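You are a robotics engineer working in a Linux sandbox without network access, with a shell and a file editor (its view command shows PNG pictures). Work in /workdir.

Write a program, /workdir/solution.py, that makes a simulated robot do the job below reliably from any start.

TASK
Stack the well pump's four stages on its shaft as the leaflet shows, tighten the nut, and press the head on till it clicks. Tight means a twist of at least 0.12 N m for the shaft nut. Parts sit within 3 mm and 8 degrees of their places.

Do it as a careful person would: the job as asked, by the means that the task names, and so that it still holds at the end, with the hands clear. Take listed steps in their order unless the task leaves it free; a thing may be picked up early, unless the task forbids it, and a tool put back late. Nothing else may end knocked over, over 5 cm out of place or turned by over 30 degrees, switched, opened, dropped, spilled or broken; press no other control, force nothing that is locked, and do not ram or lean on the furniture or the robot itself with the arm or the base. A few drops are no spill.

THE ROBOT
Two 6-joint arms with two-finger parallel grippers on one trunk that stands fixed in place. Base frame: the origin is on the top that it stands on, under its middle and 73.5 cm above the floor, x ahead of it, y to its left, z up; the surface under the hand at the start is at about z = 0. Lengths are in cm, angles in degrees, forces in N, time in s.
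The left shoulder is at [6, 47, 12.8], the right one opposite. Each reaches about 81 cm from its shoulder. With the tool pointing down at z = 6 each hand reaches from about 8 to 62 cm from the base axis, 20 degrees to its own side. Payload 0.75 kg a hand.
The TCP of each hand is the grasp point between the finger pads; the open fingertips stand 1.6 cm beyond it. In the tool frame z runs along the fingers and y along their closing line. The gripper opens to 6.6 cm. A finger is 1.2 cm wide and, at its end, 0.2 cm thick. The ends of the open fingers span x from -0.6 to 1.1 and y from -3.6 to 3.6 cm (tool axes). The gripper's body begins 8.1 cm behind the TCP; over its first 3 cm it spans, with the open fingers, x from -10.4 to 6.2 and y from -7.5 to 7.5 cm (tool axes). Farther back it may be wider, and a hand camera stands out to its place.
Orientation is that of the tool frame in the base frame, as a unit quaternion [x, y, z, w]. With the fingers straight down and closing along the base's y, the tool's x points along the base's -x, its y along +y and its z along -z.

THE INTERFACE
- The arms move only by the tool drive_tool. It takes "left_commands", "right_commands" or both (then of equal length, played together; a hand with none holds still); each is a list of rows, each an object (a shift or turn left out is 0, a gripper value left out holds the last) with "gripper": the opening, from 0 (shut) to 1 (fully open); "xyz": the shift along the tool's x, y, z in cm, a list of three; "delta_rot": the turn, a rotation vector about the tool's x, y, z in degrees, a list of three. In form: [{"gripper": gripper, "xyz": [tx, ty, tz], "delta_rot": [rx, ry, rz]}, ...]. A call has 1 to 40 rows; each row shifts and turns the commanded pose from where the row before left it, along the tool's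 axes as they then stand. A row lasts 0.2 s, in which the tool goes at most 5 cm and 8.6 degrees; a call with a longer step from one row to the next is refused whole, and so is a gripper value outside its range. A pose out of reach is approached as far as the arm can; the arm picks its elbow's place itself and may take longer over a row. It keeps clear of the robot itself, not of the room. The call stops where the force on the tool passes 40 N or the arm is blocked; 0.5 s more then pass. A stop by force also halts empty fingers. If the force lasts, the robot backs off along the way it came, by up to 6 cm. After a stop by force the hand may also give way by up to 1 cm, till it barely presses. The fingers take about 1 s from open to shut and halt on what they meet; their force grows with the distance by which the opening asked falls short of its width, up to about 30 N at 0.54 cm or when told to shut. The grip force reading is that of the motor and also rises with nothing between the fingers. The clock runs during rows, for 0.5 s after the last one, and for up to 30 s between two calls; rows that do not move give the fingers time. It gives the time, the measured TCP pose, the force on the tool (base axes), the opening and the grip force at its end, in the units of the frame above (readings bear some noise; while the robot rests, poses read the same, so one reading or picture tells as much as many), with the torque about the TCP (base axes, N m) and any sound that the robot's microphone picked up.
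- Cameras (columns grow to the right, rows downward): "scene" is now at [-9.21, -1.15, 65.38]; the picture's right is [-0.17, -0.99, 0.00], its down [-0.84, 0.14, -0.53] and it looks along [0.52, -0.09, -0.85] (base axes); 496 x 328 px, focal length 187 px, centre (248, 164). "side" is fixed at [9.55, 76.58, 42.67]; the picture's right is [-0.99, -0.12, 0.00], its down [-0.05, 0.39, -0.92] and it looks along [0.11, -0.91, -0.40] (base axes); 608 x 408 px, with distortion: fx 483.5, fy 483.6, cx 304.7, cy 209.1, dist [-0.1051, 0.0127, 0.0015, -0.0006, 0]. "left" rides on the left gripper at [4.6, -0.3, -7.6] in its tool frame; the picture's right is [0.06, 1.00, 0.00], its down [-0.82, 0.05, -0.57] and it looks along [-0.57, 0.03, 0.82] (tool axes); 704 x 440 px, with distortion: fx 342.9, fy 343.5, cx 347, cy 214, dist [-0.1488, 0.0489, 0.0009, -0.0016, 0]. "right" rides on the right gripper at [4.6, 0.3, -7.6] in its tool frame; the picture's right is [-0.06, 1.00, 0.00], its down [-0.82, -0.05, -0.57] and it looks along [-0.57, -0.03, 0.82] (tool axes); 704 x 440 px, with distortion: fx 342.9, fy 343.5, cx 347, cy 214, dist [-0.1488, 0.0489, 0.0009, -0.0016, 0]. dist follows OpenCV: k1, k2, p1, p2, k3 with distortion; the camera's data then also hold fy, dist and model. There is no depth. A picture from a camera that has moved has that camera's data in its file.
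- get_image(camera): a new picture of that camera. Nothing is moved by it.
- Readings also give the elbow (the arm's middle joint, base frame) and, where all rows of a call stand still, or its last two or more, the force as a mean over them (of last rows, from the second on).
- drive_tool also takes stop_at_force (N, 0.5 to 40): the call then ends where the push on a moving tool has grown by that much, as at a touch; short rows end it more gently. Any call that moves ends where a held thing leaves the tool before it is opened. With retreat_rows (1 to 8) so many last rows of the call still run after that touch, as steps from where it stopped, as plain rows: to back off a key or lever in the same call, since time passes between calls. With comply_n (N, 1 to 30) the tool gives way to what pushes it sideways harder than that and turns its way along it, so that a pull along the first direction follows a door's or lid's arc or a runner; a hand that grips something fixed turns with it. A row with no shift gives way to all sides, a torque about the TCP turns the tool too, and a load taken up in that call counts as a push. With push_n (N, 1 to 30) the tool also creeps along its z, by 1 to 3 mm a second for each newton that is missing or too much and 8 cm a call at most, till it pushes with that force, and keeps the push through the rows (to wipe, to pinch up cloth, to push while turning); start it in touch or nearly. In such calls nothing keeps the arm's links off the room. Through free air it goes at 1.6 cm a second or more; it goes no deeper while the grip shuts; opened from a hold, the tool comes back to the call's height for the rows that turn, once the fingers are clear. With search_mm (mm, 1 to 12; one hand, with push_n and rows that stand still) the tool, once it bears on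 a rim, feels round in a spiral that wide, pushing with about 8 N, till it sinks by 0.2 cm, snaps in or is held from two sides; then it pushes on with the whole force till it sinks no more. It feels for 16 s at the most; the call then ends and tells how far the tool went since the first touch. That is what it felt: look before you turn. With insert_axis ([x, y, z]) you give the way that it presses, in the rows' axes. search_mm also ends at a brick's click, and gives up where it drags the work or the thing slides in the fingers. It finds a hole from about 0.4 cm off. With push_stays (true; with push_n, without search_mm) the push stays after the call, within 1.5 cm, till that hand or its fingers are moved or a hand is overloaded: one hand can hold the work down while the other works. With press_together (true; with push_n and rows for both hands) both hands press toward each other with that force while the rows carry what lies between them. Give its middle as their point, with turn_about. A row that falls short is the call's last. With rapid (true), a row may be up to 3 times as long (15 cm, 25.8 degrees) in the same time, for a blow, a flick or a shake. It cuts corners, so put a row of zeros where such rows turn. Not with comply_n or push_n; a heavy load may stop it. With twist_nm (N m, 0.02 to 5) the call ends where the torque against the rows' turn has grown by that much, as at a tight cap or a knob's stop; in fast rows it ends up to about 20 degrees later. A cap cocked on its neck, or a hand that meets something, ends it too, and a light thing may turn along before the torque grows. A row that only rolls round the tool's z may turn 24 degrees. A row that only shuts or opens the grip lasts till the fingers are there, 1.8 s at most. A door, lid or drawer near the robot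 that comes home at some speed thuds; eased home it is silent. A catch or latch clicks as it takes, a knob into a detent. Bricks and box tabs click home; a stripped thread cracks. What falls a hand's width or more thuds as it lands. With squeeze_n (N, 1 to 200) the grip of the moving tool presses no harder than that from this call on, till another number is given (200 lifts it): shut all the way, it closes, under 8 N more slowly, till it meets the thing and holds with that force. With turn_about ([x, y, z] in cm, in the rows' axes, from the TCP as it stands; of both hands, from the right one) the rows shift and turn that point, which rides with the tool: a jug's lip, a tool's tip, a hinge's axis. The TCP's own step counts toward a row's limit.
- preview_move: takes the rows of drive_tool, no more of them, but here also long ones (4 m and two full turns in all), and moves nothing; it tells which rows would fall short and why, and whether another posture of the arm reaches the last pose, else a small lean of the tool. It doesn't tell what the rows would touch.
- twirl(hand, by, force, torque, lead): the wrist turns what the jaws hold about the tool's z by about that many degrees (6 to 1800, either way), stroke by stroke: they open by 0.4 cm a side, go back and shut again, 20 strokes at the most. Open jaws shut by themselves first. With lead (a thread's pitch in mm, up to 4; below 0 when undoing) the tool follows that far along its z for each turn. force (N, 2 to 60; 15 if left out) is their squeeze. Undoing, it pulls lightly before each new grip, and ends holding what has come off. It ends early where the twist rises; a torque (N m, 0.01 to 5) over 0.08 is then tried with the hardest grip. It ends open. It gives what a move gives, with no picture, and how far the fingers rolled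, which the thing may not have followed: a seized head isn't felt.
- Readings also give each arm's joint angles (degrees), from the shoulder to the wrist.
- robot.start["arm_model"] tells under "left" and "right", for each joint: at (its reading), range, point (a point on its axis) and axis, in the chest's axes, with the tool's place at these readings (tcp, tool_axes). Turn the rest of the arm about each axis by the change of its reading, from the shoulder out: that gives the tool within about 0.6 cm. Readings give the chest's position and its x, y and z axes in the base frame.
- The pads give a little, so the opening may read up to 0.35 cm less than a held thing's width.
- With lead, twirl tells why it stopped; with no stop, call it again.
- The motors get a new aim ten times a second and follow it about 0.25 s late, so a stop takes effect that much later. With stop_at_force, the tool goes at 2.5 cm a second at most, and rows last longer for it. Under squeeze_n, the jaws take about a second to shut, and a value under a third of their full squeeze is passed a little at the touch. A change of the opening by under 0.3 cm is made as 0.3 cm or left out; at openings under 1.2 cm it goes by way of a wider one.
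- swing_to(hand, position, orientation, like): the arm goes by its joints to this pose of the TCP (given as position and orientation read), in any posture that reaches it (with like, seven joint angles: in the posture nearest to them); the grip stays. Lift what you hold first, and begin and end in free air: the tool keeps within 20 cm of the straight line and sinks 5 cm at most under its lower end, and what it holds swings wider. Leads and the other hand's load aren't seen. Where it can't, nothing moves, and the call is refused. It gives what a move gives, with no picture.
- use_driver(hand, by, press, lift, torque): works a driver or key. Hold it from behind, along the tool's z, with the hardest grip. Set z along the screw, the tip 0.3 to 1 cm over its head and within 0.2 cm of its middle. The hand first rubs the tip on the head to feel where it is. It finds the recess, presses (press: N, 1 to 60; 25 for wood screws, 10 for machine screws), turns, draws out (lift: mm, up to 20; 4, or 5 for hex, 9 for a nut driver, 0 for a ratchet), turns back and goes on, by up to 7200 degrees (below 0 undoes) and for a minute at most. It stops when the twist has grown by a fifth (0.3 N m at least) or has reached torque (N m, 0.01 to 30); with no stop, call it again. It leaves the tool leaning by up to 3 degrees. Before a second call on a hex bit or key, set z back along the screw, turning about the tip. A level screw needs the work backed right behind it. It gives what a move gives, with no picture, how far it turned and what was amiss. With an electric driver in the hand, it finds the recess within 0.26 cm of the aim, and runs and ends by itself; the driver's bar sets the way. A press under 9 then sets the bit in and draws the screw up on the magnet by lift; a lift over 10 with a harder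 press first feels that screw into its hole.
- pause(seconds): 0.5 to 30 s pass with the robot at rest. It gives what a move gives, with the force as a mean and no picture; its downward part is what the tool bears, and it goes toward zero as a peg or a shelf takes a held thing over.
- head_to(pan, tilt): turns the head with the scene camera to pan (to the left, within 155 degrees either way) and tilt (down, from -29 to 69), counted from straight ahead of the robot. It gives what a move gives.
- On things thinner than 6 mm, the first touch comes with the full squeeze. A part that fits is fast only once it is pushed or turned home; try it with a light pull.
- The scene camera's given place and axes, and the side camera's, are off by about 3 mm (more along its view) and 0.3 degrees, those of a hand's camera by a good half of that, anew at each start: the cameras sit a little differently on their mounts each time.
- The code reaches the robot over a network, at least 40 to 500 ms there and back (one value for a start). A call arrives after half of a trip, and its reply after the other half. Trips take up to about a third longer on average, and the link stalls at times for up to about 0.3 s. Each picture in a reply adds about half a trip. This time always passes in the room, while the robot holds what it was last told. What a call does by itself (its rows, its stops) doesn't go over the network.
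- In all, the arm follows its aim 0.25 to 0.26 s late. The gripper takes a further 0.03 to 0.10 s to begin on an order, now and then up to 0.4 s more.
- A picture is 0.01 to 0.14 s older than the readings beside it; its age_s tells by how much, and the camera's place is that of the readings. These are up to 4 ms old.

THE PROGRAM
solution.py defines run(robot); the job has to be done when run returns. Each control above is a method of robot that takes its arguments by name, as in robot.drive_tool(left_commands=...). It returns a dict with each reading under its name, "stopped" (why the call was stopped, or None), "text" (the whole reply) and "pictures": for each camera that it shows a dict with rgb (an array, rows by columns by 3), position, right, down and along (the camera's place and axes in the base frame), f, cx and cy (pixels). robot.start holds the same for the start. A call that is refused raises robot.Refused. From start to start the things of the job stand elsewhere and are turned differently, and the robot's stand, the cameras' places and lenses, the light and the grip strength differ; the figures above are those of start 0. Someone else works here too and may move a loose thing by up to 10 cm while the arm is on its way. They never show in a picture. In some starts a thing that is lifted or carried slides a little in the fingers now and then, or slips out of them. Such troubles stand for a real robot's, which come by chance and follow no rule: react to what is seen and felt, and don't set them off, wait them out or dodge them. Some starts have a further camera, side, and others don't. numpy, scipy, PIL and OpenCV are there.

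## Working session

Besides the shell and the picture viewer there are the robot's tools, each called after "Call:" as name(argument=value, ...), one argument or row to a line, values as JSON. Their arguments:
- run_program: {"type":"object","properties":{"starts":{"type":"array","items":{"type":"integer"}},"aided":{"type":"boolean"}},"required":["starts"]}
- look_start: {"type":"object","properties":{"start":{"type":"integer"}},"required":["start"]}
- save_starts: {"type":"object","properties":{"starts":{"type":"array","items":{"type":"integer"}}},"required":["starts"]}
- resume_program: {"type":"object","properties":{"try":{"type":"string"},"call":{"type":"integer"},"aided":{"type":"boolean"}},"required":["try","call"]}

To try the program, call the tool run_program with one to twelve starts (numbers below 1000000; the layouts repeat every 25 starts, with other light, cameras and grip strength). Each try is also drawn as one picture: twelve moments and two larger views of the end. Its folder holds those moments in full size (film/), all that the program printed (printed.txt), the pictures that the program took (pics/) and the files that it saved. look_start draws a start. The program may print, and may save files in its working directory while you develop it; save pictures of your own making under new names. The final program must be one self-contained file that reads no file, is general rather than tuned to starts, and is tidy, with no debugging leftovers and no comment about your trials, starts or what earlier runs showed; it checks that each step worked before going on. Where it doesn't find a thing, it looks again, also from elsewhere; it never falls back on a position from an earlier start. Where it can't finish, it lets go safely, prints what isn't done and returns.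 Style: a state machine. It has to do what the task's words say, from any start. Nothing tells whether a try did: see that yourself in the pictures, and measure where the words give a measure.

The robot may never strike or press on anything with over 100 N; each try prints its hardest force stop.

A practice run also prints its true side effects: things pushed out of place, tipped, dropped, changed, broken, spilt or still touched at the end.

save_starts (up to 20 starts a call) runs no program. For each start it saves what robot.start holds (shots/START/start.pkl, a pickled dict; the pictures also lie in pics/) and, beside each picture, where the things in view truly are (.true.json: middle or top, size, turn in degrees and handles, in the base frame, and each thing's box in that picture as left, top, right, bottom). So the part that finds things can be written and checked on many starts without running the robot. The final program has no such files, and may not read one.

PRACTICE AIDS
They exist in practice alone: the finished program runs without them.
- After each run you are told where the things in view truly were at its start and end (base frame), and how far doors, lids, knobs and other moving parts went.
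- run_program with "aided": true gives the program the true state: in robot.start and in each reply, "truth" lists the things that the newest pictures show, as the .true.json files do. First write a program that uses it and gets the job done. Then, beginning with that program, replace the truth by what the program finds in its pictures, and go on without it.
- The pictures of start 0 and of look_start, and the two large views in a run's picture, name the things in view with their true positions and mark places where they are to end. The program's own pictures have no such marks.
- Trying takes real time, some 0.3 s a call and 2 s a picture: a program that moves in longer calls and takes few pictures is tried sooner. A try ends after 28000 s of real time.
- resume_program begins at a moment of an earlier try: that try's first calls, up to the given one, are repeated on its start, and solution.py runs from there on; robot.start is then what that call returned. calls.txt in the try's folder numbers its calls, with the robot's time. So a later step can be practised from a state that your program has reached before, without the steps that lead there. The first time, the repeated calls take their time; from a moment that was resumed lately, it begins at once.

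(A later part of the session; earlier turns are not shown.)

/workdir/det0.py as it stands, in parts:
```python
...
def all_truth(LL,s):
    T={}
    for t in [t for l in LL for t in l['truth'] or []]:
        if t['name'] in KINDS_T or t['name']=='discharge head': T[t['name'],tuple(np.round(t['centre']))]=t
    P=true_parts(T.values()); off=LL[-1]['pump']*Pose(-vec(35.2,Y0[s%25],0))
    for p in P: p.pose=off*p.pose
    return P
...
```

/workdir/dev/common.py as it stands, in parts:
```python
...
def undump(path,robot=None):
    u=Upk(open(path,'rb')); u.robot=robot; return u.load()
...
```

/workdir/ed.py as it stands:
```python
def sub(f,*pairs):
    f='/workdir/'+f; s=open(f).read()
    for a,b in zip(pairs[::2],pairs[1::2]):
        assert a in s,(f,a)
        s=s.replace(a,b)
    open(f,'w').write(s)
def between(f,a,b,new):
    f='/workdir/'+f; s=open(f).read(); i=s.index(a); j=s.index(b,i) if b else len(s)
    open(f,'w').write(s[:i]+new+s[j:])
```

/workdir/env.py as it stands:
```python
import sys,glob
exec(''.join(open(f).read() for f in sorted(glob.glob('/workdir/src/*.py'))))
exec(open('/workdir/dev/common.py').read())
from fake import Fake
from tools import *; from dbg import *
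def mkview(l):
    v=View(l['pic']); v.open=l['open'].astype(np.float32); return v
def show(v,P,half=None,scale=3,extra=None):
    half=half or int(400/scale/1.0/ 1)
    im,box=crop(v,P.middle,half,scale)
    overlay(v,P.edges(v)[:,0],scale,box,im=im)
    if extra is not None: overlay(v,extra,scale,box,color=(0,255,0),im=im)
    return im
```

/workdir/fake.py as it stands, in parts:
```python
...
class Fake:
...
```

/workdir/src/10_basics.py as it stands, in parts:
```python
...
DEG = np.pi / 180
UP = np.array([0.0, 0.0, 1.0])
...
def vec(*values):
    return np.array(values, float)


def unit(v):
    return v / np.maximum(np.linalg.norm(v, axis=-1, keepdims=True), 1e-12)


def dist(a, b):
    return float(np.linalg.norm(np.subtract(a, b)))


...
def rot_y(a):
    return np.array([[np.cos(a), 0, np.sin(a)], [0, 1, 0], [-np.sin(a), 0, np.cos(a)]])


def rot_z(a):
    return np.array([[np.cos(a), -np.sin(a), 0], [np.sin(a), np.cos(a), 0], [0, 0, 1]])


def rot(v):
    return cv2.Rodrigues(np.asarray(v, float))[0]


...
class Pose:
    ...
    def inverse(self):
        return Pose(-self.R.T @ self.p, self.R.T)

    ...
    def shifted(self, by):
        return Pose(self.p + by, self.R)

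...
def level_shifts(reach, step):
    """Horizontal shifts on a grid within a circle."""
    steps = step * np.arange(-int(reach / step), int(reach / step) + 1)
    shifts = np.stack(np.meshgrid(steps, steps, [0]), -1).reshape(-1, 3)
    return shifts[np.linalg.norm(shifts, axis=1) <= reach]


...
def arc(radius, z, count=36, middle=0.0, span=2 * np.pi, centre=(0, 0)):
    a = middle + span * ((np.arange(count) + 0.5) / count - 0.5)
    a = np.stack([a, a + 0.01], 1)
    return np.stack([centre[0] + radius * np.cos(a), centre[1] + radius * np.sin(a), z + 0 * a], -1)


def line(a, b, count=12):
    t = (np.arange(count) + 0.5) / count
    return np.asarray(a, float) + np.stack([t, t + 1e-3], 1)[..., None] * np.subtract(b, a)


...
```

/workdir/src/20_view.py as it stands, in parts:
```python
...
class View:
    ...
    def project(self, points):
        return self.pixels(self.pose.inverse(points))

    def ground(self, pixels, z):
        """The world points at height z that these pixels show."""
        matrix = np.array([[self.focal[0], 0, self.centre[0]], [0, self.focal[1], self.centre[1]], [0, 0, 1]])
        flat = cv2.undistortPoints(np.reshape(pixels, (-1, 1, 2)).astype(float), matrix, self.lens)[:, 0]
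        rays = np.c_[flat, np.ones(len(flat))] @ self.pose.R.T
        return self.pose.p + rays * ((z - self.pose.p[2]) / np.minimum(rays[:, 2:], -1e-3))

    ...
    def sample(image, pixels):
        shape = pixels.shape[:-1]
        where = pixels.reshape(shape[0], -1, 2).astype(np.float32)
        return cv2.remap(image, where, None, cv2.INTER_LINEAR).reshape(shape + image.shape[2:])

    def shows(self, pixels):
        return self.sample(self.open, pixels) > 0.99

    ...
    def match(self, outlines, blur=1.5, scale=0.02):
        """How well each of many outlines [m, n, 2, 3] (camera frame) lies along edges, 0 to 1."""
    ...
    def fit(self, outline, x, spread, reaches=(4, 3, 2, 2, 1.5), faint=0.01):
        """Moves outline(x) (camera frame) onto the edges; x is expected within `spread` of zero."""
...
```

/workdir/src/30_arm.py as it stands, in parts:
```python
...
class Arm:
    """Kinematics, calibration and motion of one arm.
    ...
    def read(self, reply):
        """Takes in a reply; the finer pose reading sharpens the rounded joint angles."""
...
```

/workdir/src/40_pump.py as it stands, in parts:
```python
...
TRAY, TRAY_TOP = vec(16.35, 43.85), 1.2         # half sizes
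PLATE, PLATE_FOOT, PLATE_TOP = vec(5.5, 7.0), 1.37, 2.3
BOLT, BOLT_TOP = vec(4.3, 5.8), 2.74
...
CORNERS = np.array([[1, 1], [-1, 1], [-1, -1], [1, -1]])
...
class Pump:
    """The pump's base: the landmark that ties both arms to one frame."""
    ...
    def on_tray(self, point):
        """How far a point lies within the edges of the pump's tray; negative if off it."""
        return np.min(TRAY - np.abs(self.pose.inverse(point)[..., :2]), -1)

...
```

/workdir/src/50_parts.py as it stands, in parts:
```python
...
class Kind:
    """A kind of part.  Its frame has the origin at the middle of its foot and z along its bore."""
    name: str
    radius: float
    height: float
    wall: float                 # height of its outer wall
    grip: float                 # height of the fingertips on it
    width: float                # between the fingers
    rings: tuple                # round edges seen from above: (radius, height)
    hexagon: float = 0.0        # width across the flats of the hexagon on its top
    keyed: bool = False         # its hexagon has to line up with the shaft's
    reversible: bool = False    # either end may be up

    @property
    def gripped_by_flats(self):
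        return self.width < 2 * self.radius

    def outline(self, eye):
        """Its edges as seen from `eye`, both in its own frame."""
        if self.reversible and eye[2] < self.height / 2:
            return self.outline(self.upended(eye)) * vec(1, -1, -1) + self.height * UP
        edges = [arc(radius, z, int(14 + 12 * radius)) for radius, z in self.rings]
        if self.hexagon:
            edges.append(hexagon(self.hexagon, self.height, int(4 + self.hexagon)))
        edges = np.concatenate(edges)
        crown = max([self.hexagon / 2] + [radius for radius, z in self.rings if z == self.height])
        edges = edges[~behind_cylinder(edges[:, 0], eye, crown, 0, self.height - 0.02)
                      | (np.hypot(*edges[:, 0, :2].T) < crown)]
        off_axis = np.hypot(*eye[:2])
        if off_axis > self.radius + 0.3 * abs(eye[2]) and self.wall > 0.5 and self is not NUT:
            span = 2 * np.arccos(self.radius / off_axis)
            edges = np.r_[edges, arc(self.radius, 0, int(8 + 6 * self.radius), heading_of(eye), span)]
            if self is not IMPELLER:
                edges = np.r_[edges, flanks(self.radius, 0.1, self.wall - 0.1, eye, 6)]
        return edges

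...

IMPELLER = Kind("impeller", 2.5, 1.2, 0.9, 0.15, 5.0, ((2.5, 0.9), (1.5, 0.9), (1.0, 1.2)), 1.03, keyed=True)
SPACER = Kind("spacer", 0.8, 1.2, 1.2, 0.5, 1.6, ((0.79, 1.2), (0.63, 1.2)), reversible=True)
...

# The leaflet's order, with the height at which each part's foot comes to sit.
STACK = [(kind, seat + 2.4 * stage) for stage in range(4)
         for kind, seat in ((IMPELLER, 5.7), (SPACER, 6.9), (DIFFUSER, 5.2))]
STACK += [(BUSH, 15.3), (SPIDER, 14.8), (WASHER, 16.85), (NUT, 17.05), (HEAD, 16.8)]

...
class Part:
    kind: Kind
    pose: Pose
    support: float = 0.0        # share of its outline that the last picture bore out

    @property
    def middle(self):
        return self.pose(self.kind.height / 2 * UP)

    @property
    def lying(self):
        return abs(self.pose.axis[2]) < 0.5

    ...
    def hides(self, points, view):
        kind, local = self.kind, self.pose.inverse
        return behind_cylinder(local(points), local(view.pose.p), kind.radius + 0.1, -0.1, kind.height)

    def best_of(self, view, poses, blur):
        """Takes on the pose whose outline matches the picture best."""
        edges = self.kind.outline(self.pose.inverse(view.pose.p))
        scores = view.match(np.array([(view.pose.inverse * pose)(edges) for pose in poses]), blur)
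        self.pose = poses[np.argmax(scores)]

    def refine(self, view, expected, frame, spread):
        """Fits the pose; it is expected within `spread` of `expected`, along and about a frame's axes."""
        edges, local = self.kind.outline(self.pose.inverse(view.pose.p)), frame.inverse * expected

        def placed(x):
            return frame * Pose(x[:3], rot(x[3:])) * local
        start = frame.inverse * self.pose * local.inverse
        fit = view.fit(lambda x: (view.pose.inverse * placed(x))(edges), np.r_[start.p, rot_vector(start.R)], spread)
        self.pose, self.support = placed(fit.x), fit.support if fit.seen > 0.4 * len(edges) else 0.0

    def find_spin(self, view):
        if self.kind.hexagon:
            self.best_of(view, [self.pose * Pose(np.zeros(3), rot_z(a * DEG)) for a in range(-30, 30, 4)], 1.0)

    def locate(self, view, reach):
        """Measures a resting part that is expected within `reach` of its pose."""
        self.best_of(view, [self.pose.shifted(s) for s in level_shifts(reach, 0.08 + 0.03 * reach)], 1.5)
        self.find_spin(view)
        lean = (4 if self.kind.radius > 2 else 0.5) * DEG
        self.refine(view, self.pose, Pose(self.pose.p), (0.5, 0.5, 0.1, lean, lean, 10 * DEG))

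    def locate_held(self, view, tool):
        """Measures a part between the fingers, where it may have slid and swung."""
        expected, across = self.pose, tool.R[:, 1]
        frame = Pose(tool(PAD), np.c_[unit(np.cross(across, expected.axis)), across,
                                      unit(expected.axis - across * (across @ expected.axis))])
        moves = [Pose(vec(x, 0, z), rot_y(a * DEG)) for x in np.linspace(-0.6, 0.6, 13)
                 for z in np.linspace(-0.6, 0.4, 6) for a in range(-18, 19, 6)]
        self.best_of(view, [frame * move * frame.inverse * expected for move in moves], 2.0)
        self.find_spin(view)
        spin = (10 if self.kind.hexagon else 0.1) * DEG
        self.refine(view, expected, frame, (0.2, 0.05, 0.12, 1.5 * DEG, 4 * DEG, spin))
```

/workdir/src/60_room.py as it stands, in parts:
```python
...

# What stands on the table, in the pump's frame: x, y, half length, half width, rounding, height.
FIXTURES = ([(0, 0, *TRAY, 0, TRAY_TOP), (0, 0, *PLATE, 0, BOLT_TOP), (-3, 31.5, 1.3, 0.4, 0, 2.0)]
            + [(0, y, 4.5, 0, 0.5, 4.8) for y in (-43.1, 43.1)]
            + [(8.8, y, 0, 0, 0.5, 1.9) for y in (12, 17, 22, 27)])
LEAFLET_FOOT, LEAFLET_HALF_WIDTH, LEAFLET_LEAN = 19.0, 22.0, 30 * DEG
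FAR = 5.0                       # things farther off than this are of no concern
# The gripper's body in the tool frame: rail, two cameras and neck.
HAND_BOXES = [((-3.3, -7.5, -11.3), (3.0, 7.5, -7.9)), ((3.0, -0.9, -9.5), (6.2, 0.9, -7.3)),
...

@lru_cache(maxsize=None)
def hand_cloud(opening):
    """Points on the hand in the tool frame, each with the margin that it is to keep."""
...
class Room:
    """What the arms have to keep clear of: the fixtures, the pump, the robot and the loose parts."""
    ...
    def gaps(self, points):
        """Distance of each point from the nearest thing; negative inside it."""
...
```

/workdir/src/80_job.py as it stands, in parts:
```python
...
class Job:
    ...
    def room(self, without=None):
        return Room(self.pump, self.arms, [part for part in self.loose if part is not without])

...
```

View /workdir/v.png

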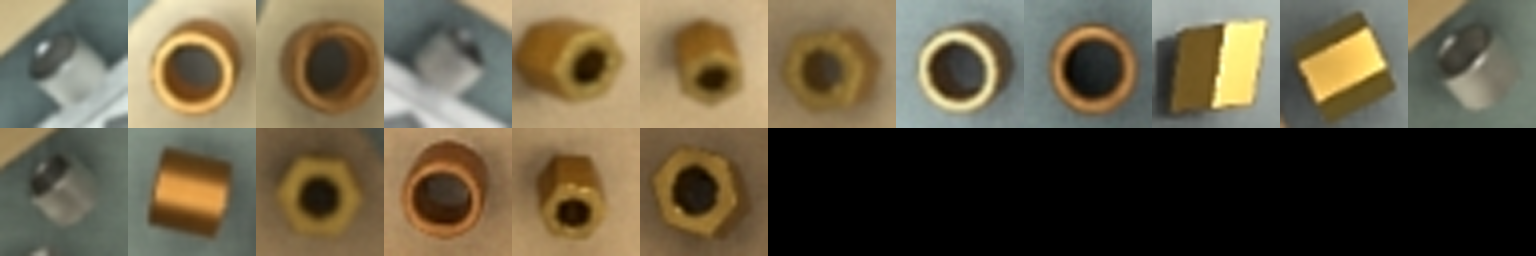

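```bash
cd /workdir; cat > src/70_search.py <<'E'
# ---------------------------------------------------------------- finding parts

CELL, SEARCH_LEVEL = 0.1, 3.0   # grid and height of the top view in which parts are sought
CONVINCING = 0.5                # least score of a part that is believed


def ring_kernel(inner, outer):
    """Weights that sum up, round a ring, how well the edges run along it."""
    x, y = np.meshgrid(*2 * [CELL * np.arange(-int(outer / CELL), int(outer / CELL) + 1)], indexing="ij")
    ring = (inner <= np.hypot(x, y)) & (np.hypot(x, y) <= outer)
    return ring * np.exp(2j * np.arctan2(y, x)) / ring.sum()


def round_things(view, middle, reach):
    """Pixels at which something round lies within `reach` of a point, each with whether it is large."""
    x, y = np.meshgrid(*2 * [np.arange(-reach - 3, reach + 3, CELL)], indexing="ij")
    local = view.pose.inverse(np.stack([x + middle[0], y + middle[1], np.full_like(x, SEARCH_LEVEL)], -1))
    pixels = view.pixels(local.astype(np.float32))
    shown = view.shows(pixels) & (np.linalg.norm(local, axis=-1) < np.minimum(2 * local[..., 2], 45))
    top = cv2.GaussianBlur(np.log(view.sample(view.light, pixels) + 0.04), (0, 0), 1.0)
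    slope = cv2.Scharr(top, -1, 0, 1) + 1j * cv2.Scharr(top, -1, 1, 0)
    grain = shown * (slope ** 2).sum(2) / ((np.abs(slope) ** 2).sum(2) + 1)
    found = []
    for large, rim, apart in ((True, (2.35, 3.05), 41), (False, (0.5, 1.0), 17)):
        roundness = sum(cv2.filter2D(np.float32(part(grain)), -1, part(ring_kernel(*rim))) for part in (np.real, np.imag))
        peaks = (roundness > 0.2) & (roundness == cv2.dilate(roundness, np.ones((apart, apart))))
        found += [(pixel, large) for pixel in pixels[peaks & shown & (np.hypot(x, y) < reach)]]
    return found


def resting_poses(kind, view, pump, pixel):
    """The ways in which a part that shows at a pixel may rest there."""
    spot = view.ground(pixel, TRAY_TOP + kind.wall)[0]
    floor = floor_at(pump, spot)
    poses = [Pose(view.ground(pixel, floor + kind.wall)[0] - kind.wall * UP)]
    inside = pump.on_tray(spot)
    if kind.large and -4.2 < inside < 0.8:
        inward = unit(vec(*[pump.on_tray(spot + 0.1 * e) - inside for e in np.eye(3)]))
        lean = np.arctan2(TRAY_TOP, kind.radius + np.clip(-inside - 0.6, 0, kind.radius))
        R = rot(lean * np.cross(inward, UP))
        top = view.ground(pixel, kind.radius * np.sin(lean) + kind.wall * np.cos(lean))[0]
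        poses.append(Pose(top - kind.wall * R[:, 2], R))
    if kind.rolls:
        middle = view.ground(pixel, floor + kind.width / 2)[0]
        for R in (rot_z(a * DEG) @ rot_y(np.pi / 2) @ rot_z(np.pi / 2) for a in range(0, 180, 15)):
            poses.append(Pose(middle - kind.height / 2 * R[:, 2], R))
    return poses


def identify(view, pump, pixel, kinds):
    """The part that best explains what a picture shows at a pixel."""
    guesses = []
    for kind in kinds:
        options = [Part(kind, pose) for pose in resting_poses(kind, view, pump, pixel)]
        for part in options:
            part.slide(view, 1.0 if kind.large else 0.6)
        for lying in (False, True):
            guesses += sorted((part for part in options if part.lying == lying), key=lambda part: -part.score)[:2]
    for part in guesses:
        part.score -= part.off_colour(view)
    guesses = sorted(guesses, key=lambda part: -part.score)[:4]
    for part in guesses:
        part.locate(view)
    return max(guesses, key=lambda part: part.score)


def distinct(parts):
    """Of parts that overlap, keeps the large before the small and then the most convincing."""
    kept = []
    for part in sorted(parts, key=lambda part: (not part.kind.large, -part.score)):
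        if not any(part.overlaps(other) for other in kept):
            kept.append(part)
    return kept


def find_parts(view, pump, room, middle, reach):
    """The loose parts that a picture shows within `reach` of a point; `room` holds only what is fixed."""
    parts = []
    for pixel, large in round_things(view, middle, reach):
        spot = view.ground(pixel, SEARCH_LEVEL)
        if room.gaps(np.linspace(spot[0], view.pose.p, 40)).min() < -0.3 or any(
                part.kind.large and part.hides(view.ground(pixel, 1.5), view)[0] for part in parts):
            continue
        part = identify(view, pump, pixel, [kind for kind in KINDS if kind.large == large])
        if part.score > CONVINCING:
            parts.append(part)
    return distinct(parts)
E
rm src/55_search.py
python3 - <<'E'
from ed import *
between('src/50_parts.py','''    hexagon: float = 0.0''','''    def outline(self, eye):''','''    colour: tuple
    hexagon: float = 0.0        # width across the flats of the hexagon on its top
    keyed: bool = False         # its hexagon has to line up with the shaft's

    @property
    def large(self):
        return self.radius > 2

    @property
    def rolls(self):
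        return self.height > self.radius and not self.large

    @property
    def gripped_by_flats(self):
        return self.width < 2 * self.radius

''')
sub('src/50_parts.py','if self.reversible and eye[2]','if not self.large and eye[2]',
'''        if off_axis > self.radius + 0.3 * abs(eye[2]) and self.wall > 0.5 and self is not NUT:
''','''        if self is NUT and off_axis > abs(eye[2]):
            corners = [rot_z(k * 60 * DEG) @ vec(self.radius, 0, 0) for k in range(7)]
            for a, b in zip(corners, corners[1:]):
                if unit(a + b) @ eye > self.radius:
                    edges = np.concatenate([edges, line(a, b, 4)] + [line(c, c + self.wall * UP, 5) for c in (a, b)])
        elif off_axis > self.radius + 0.3 * abs(eye[2]) and self.wall > 0.5 and self is not NUT:
''')
between('src/50_parts.py','IMPELLER = Kind','# The leaflet','''# Colours as ranges of saturation, redness and brightness, all in logarithms of the channels.
CREAM = (-0.1, -0.2, -0.55), (0.55, 0.1, 1.0)
GREY = (-0.3, -0.1, -2.5), (0.65, 0.1, 0.3)
BRONZE = (0.7, -0.04, -2.5), (2.0, 0.2, 0.3)
BRASS = (0.85, -0.6, -2.5), (2.5, -0.07, 0.3)

IMPELLER = Kind("impeller", 2.5, 1.2, 0.9, 0.15, 5.0, ((2.5, 0.9), (1.5, 0.9), (1.0, 1.2)), CREAM, 1.03, keyed=True)
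SPACER = Kind("spacer", 0.8, 1.2, 1.2, 0.5, 1.6, ((0.79, 1.2), (0.63, 1.2)), GREY)
DIFFUSER = Kind("diffuser", 3.0, 2.8, 2.4, 1.1, 6.0, ((3.0, 2.4), (2.7, 2.8), (0.86, 2.8)), GREY)
BUSH = Kind("bush", 0.9, 1.6, 1.6, 0.6, 1.8, ((0.89, 1.6), (0.63, 1.6)), BRONZE)
SPIDER = Kind("spider", 3.0, 2.6, 2.05, 0.9, 6.0,
              ((2.97, 2.05), (2.68, 2.6), (2.3, 2.6), (1.44, 2.03), (1.2, 2.03), (0.94, 2.03)), GREY)
WASHER = Kind("washer", 0.9, 0.2, 0.2, -0.25, 1.8, ((0.89, 0.2), (0.44, 0.2)), GREY)
NUT = Kind("nut", 0.87, 1.6, 1.6, 0.7, 1.5, ((0.45, 1.6),), BRASS, 1.44)
HEAD = Kind("head", 3.0, 4.1, 2.17, 3.0, 3.6, ((3.0, 2.17), (2.75, 2.53), (1.3, 4.1)), BRASS, 3.62, keyed=True)
KINDS = IMPELLER, SPACER, DIFFUSER, BUSH, SPIDER, WASHER, NUT, HEAD

''')
sub('src/50_parts.py','''STACK += [(BUSH, 15.3), (SPIDER, 14.8), (WASHER, 16.85), (NUT, 17.05), (HEAD, 16.8)]''','''STACK += [(BUSH, 15.25), (SPIDER, 14.75), (WASHER, 16.8), (NUT, 17.0), (HEAD, 16.75)]''',
'''    support: float = 0.0        # share of its outline that the last picture bore out
''','''    score: float = 0.0          # how well the last picture bore it out, 0 to 1
''','self.pose, self.support = placed(fit.x), fit.support if fit.seen > 0.4 * len(edges) else 0.0',
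'''self.pose = placed(fit.x)
        sharp = view.match(view.pose.inverse(self.pose(edges))[None], 1.0)[0]
        self.score = (fit.support * min(fit.seen / len(edges) / 0.6, 1) + sharp) / 2''',
'''    def best_of(self''','''    def overlaps(self, other):
        return dist(self.middle[:2], other.middle[:2]) < 0.8 * (self.kind.radius + other.kind.radius)

    def off_colour(self, view):
        """By how much its colour in a picture is wrong for its kind."""
        spots = np.concatenate([arc(share * self.kind.radius, 0, 24)[:, 0] for share in (0.3, 0.5, 0.7, 0.9)])
        red, green, blue = np.log(view.sample(view.light, view.project(self.middle + spots)) + 0.04).T
        vivid = np.argsort(red - blue)[-24:]
        colour = vec((red - blue)[vivid].mean(), (red - 1.5 * green + 0.5 * blue)[vivid].mean(), np.percentile(green, 75))
        return min(np.abs(colour - np.clip(colour, *self.kind.colour)) @ vec(0.6, 2.0, 0.5), 0.4)

    def slide(self, view, reach):
        """Shifts it to where its outline matches the picture best."""
        shifts = level_shifts(reach, reach / 5)
        blur = round(np.clip(0.13 * reach * view.focal[0] / dist(view.pose.p, self.middle), 1, 3))
        scores = view.match(view.pose.inverse(self.edges(view)) + (shifts @ view.pose.R)[:, None, None], blur)
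        self.pose, self.score = self.pose.shifted(shifts[np.argmax(scores)]), scores.max()

    def best_of(self''')
between('src/50_parts.py','    def locate(self','    def locate_held','''    def locate(self, view):
        """Measures a resting part whose place is nearly known."""
        if not self.lying:
            self.find_spin(view)
        lean = (4 if self.kind.large else 0.5) * DEG
        self.refine(view, self.pose, Pose(self.middle), (0.5, 0.5, 0.1, lean, lean, 10 * DEG))
        self.score -= self.off_colour(view)

''')
between('src/60_room.py','# What stands','LEAFLET_FOOT','''# What stands on the table, in the pump's frame: x, y, half length, half width, rounding, height.
FLOORS = ([(0, 0, *TRAY, 0, TRAY_TOP), (0, 0, *PLATE, 0, PLATE_TOP), (-3, 31.5, 1.3, 0.4, 0, 2.0)]
          + [(x, y, 0, 0, 1.2, 1.8) for x in (-10, -0.8) for y in (14, 23.2)])
FIXTURES = (FLOORS + [(*(BOLT * corner), 0, 0, 0.5, BOLT_TOP) for corner in CORNERS]
            + [(0, y, 4.5, 0, 0.5, 4.8) for y in (-43.1, 43.1)]
            + [(8.8, y, 0, 0, 0.5, 1.9) for y in (12, 17, 22, 27)])
''')
sub('src/60_room.py','''@lru_cache(maxsize=None)
def hand_cloud''','''def floor_at(pump, point):
    """Height of what a part with its middle over this point rests on."""
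    p = np.abs(pump.pose.inverse(point)[:2] - np.array(FLOORS)[:, :2])
    return max([0.0] + [height for (_, _, *half, rounding, height), offset in zip(FLOORS, p)
                        if np.linalg.norm(np.maximum(offset - half, 0)) < rounding + (0.6 if height > TRAY_TOP else 0.01)])


@lru_cache(maxsize=None)
def hand_cloud''')
E
cat > det1.py <<'E'
exec(open('/workdir/det0.py').read().split("if __name__")[0])
R=Fake(0); arms=[Arm(R,'right'),Arm(R,'left')]
import builtins
for d in sys.argv[1:]:
    s=int(d.split('start')[1]); t0=time.time()
    LL=undump(f'{d}/log.pkl'); L=[l for l in LL if l['state']=='survey'][:12]; P=all_truth(LL[:24],s); pump=Pump(L[0]['pump']); room=Room(pump,arms,[])
    found=[]
    for i,l in enumerate(L):
        v=mkview(l); mid=v.ground(vec(352,110),2)[0]
        for p in find_parts(v,pump,room,mid,22): p.view=i; found.append(p)
    D=distinct(found); print(d,len(D),'cpu %.0f'%(time.time()-t0))
    for p in P:
        near=[f for f in found if dist(f.middle[:2],p.middle[:2])<1.2 and f.kind.large==p.kind.large]; b=[f for f in D if f in near]
        ok=b and b[0].kind is p.kind and b[0].lying==p.lying and dist(b[0].middle,p.middle)<0.6
        if not ok or b[0].score<0.65 or any(f.kind is not p.kind for f in near): print('  ','ok ' if ok else 'BAD',p.kind.name,'L'*int(p.lying),p.middle.round(1),[(f.kind.name[:4]+'L'*int(f.lying),round(float(f.score),2),round(dist(f.middle,p.middle),1)) for f in near])
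    print('   extra',[(f.kind.name+'L'*int(f.lying),pump.pose.inverse(f.middle).round(1),round(float(f.score),2),f.view) for f in D if all(dist(f.middle[:2],p.middle[:2])>1.2 for p in P)])
E
python3 det1.py runs/019_start{2,7,14,10}
```

```text
runs/019_start2 31 cpu 43
   ok  spacer  [44.9 -7.1  1.8] [('spac', 0.54, 0.1), ('spac', 0.51, 0.1)]
   BAD diffuser  [ 16.5 -29.9   1.4] []
   BAD spacer  [50.3 -5.8  1.8] []
   ok  spacer L [54.3 -2.6  0.8] [('spacL', 0.55, 0.3), ('spacL', 0.51, 0.1)]
   ok  spider  [ 49.4 -16.7   2.5] [('spid', 0.57, 0.2), ('spid', 0.57, 0.1)]
   ok  nut  [ 26.2 -26.6   2. ] [('nut', 0.62, 0.3), ('nut', 0.64, 0.2), ('nut', 0.58, 0.2)]
   extra [('head', array([ 14.8, -28.1,   3.1]), 0.57, 7), ('washer', array([-19.9, -19. ,   0.1]), 0.68, 9), ('spacerL', array([21.1, 16.3,  0.8]), 0.67, 0), ('spacerL', array([20.3, 19.4,  0.8]), 0.67, 0), ('spacerL', array([ 22.7, -21.2,   0.8]), 0.66, 7), ('spacerL', array([ 20.2, -21.5,   0.8]), 0.66, 7), ('spacerL', array([ 21.9, -19.8,   0.8]), 0.65, 7), ('spacerL', array([-15.8,  43.1,   2. ]), 0.63, 3), ('spacerL', array([22.3, -1.7,  0.8]), 0.61, 0), ('spacerL', array([-4.2, 43.4,  2. ]), 0.61, 3), ('spacerL', array([-3.7,  7.3,  3.1]), 0.6, 6), ('spacerL', array([-16. , -43.2,   2. ]), 0.59, 9), ('spacerL', array([-0.5,  7.3,  3.1]), 0.55, 6), ('spacerL', array([-0.1,  5.4,  3.1]), 0.54, 6), ('spacerL', array([ 21.7, -11.4,   0.8]), 0.51, 0), ('spacerL', array([-19.6, -40.8,   0.8]), 0.5, 9), ('spacerL', array([ 16.9, -30.9,   2. ]), 0.5, 8)]
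runs/019_start7 37 cpu 44
   ok  spacer  [47.2 -8.9  1.8] [('spac', 0.52, 0.1), ('spac', 0.53, 0.0)]
   ok  diffuser  [ 29.  -49.5   2.6] [('diff', 0.65, 0.1)]
   ok  spacer  [51.4  4.4  1.8] [('spac', 0.53, 0.1)]
   ok  diffuser  [ 42.2 -46.6   2.6] [('diff', 0.61, 0.1), ('diff', 0.58, 0.1)]
   extra [('head', array([ 13.1, -27.2,   3.2]), 0.67, 6), ('spacerL', array([21.7, 13.5,  0.8]), 0.76, 0), ('spacerL', array([21.7, 17.4,  0.8]), 0.69, 0), ('spacerL', array([ 4.7, -6.1,  3.1]), 0.66, 6), ('spacerL', array([4.7, 0.6, 3.1]), 0.66, 6), ('spacerL', array([ 21.9, -20. ,   0.8]), 0.65, 7), ('spacerL', array([-4.2, 43.4,  2. ]), 0.63, 3), ('spacerL', array([-15.8,  43.1,   2. ]), 0.62, 3), ('spacerL', array([-15.9, -43. ,   2. ]), 0.6, 9), ('spacerL', array([ 5.2, -1.1,  3.1]), 0.57, 6), ('spacerL', array([-17. , -32.6,   0.8]), 0.56, 9), ('spacerL', array([-1.3,  5.6,  3.1]), 0.56, 6), ('spacerL', array([-11.3,  11.2,   2. ]), 0.55, 5), ('spacerL', array([14.3, -4.1,  2. ]), 0.54, 0), ('spacerL', array([ 21.5, -18.6,   0.8]), 0.54, 7), ('spacerL', array([23.1, 14.5,  0.8]), 0.54, 0), ('spacerL', array([-15.4,  -6.5,   2. ]), 0.53, 5), ('spacerL', array([21.1, -3.3,  0.8]), 0.52, 6), ('washer', array([-4.1, -6. ,  2.4]), 0.51, 5), ('spacerL', array([-2.5,  8. ,  2. ]), 0.51, 6), ('spacerL', array([-17.9, -40. ,   0.8]), 0.5, 9)]
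runs/019_start14 37 cpu 30
   ok  spacer  [ 48.9 -21.9   1.8] [('spac', 0.6, 0.1), ('spac', 0.52, 0.0)]
   ok  diffuser  [ 17.2 -11.7   2.1] [('diff', 0.61, 0.1)]
   BAD diffuser  [ 17.2 -34.3   2.1] []
   ok  spacer L [54.1  3.3  0.8] [('spacL', 0.54, 0.1)]
   ok  diffuser  [ 38.3 -26.1   2.6] [('diff', 0.5, 0.1), ('diff', 0.61, 0.0)]
   ok  diffuser  [ 36.7 -37.8   2.6] [('diff', 0.53, 0.1)]
   ok  spider  [ 50.3 -30.    2.5] [('spid', 0.57, 0.0), ('spid', 0.6, 0.1)]
   extra [('head', array([  1. , -34.1,   3.1]), 0.65, 10), ('spacerL', array([ 20.1, -25.5,   0.8]), 0.71, 7), ('spacerL', array([ 22.2, -25.6,   0.8]), 0.7, 7), ('spacerL', array([-4.5, 43.3,  2. ]), 0.68, 3), ('spacerL', array([ 21.8, -24. ,   0.8]), 0.67, 7), ('spacerL', array([ 26.8, -24. ,   0.8]), 0.67, 7), ('spacerL', array([ 25.2, -25.7,   0.8]), 0.66, 7), ('spacerL', array([21.3, 12. ,  0.8]), 0.65, 0), ('spacerL', array([ 30.4, -24.6,   0.8]), 0.65, 7), ('spacerL', array([21. , -5.8,  0.8]), 0.63, 6), ('spacerL', array([22.4, -6.2,  0.8]), 0.63, 0), ('spacerL', array([-15.9, -43. ,   2. ]), 0.61, 9), ('spacerL', array([-0.1, -7.7,  2. ]), 0.6, 6), ('spacerL', array([ 4.5, -6.5,  3.1]), 0.58, 6), ('spacerL', array([21.1, -9.8,  0.8]), 0.57, 6), ('spacerL', array([-17.1, -29.2,   0.8]), 0.56, 9), ('spacerL', array([-17.1, -32.6,   0.8]), 0.55, 9), ('washer', array([ 30.9, -22.1,   0.1]), 0.54, 7), ('spacer', array([-5.7, 10.8,  1.8]), 0.51, 6), ('spacerL', array([15. , 43.4,  2. ]), 0.51, 2), ('spacerL', array([12.4, 43.3,  2. ]), 0.51, 2), ('spacerL', array([  0.6, -30.5,   2. ]), 0.51, 10)]
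runs/019_start10 42 cpu 27
   ok  spacer  [45.7  3.1  1.8] [('spac', 0.55, 0.1)]
   ok  diffuser  [16.7 -6.2  2. ] [('diff', 0.65, 0.1), ('diff', 0.54, 0.6)]
   ok  spacer  [46.5  8.3  1.8] [('spac', 0.56, 0.1)]
   ok  diffuser  [17.5  4.9  2.1] [('diff', 0.59, 0.7), ('diff', 0.62, 0.1)]
   ok  spacer  [51.5 21.9  1.8] [('spac', 0.55, 0.0), ('spacL', 0.52, 0.4)]
   extra [('head', array([ 17.6, -27.5,   3. ]), 0.67, 7), ('spacerL', array([28.7, 21.8,  0.8]), 0.74, 1), ('spacerL', array([-16. ,  43.1,   2. ]), 0.65, 3), ('spacerL', array([-15.7, -43.1,   2. ]), 0.63, 9), ('spacerL', array([20.3, 20.8,  0.8]), 0.62, 1), ('spacerL', array([20.7, 17.4,  0.8]), 0.62, 0), ('spacerL', array([  7.3, -43.3,   2. ]), 0.61, 9), ('spacerL', array([20.7, 15. ,  0.8]), 0.59, 0), ('spacerL', array([-2.6, -8.2,  2. ]), 0.59, 0), ('spacerL', array([31.5, 22.1,  0.8]), 0.58, 1), ('spacerL', array([-17. ,  -2.3,   0.8]), 0.57, 5), ('spacerL', array([21.3, -7.5,  0.8]), 0.57, 6), ('spacerL', array([21.1, 18.7,  0.8]), 0.57, 0), ('spacerL', array([-4.7, 43.3,  2. ]), 0.56, 3), ('washer', array([  9.3, -15.6,   1.3]), 0.56, 0), ('spacerL', array([ 17.6, -23.8,   0.8]), 0.54, 7), ('spacerL', array([-6.1, 43.3,  2. ]), 0.54, 3), ('spacerL', array([20.4, 22.8,  0.8]), 0.54, 1), ('spacerL', array([-16.9,   1.5,   0.8]), 0.54, 11), ('spacerL', array([-17. ,   7.2,   0.8]), 0.53, 5), ('spacerL', array([21.2,  4. ,  0.8]), 0.53, 0), ('spacerL', array([-2.1, -5.4,  3.1]), 0.53, 0), ('spacerL', array([-4.9,  6.6,  3.1]), 0.53, 5), ('spacerL', array([-19.8, -42.5,   0.8]), 0.52, 9), ('spacerL', array([4.6, 6.6, 3.1]), 0.52, 0), ('spacerL', array([ 4.7, -6.6,  3.1]), 0.51, 6)]
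```

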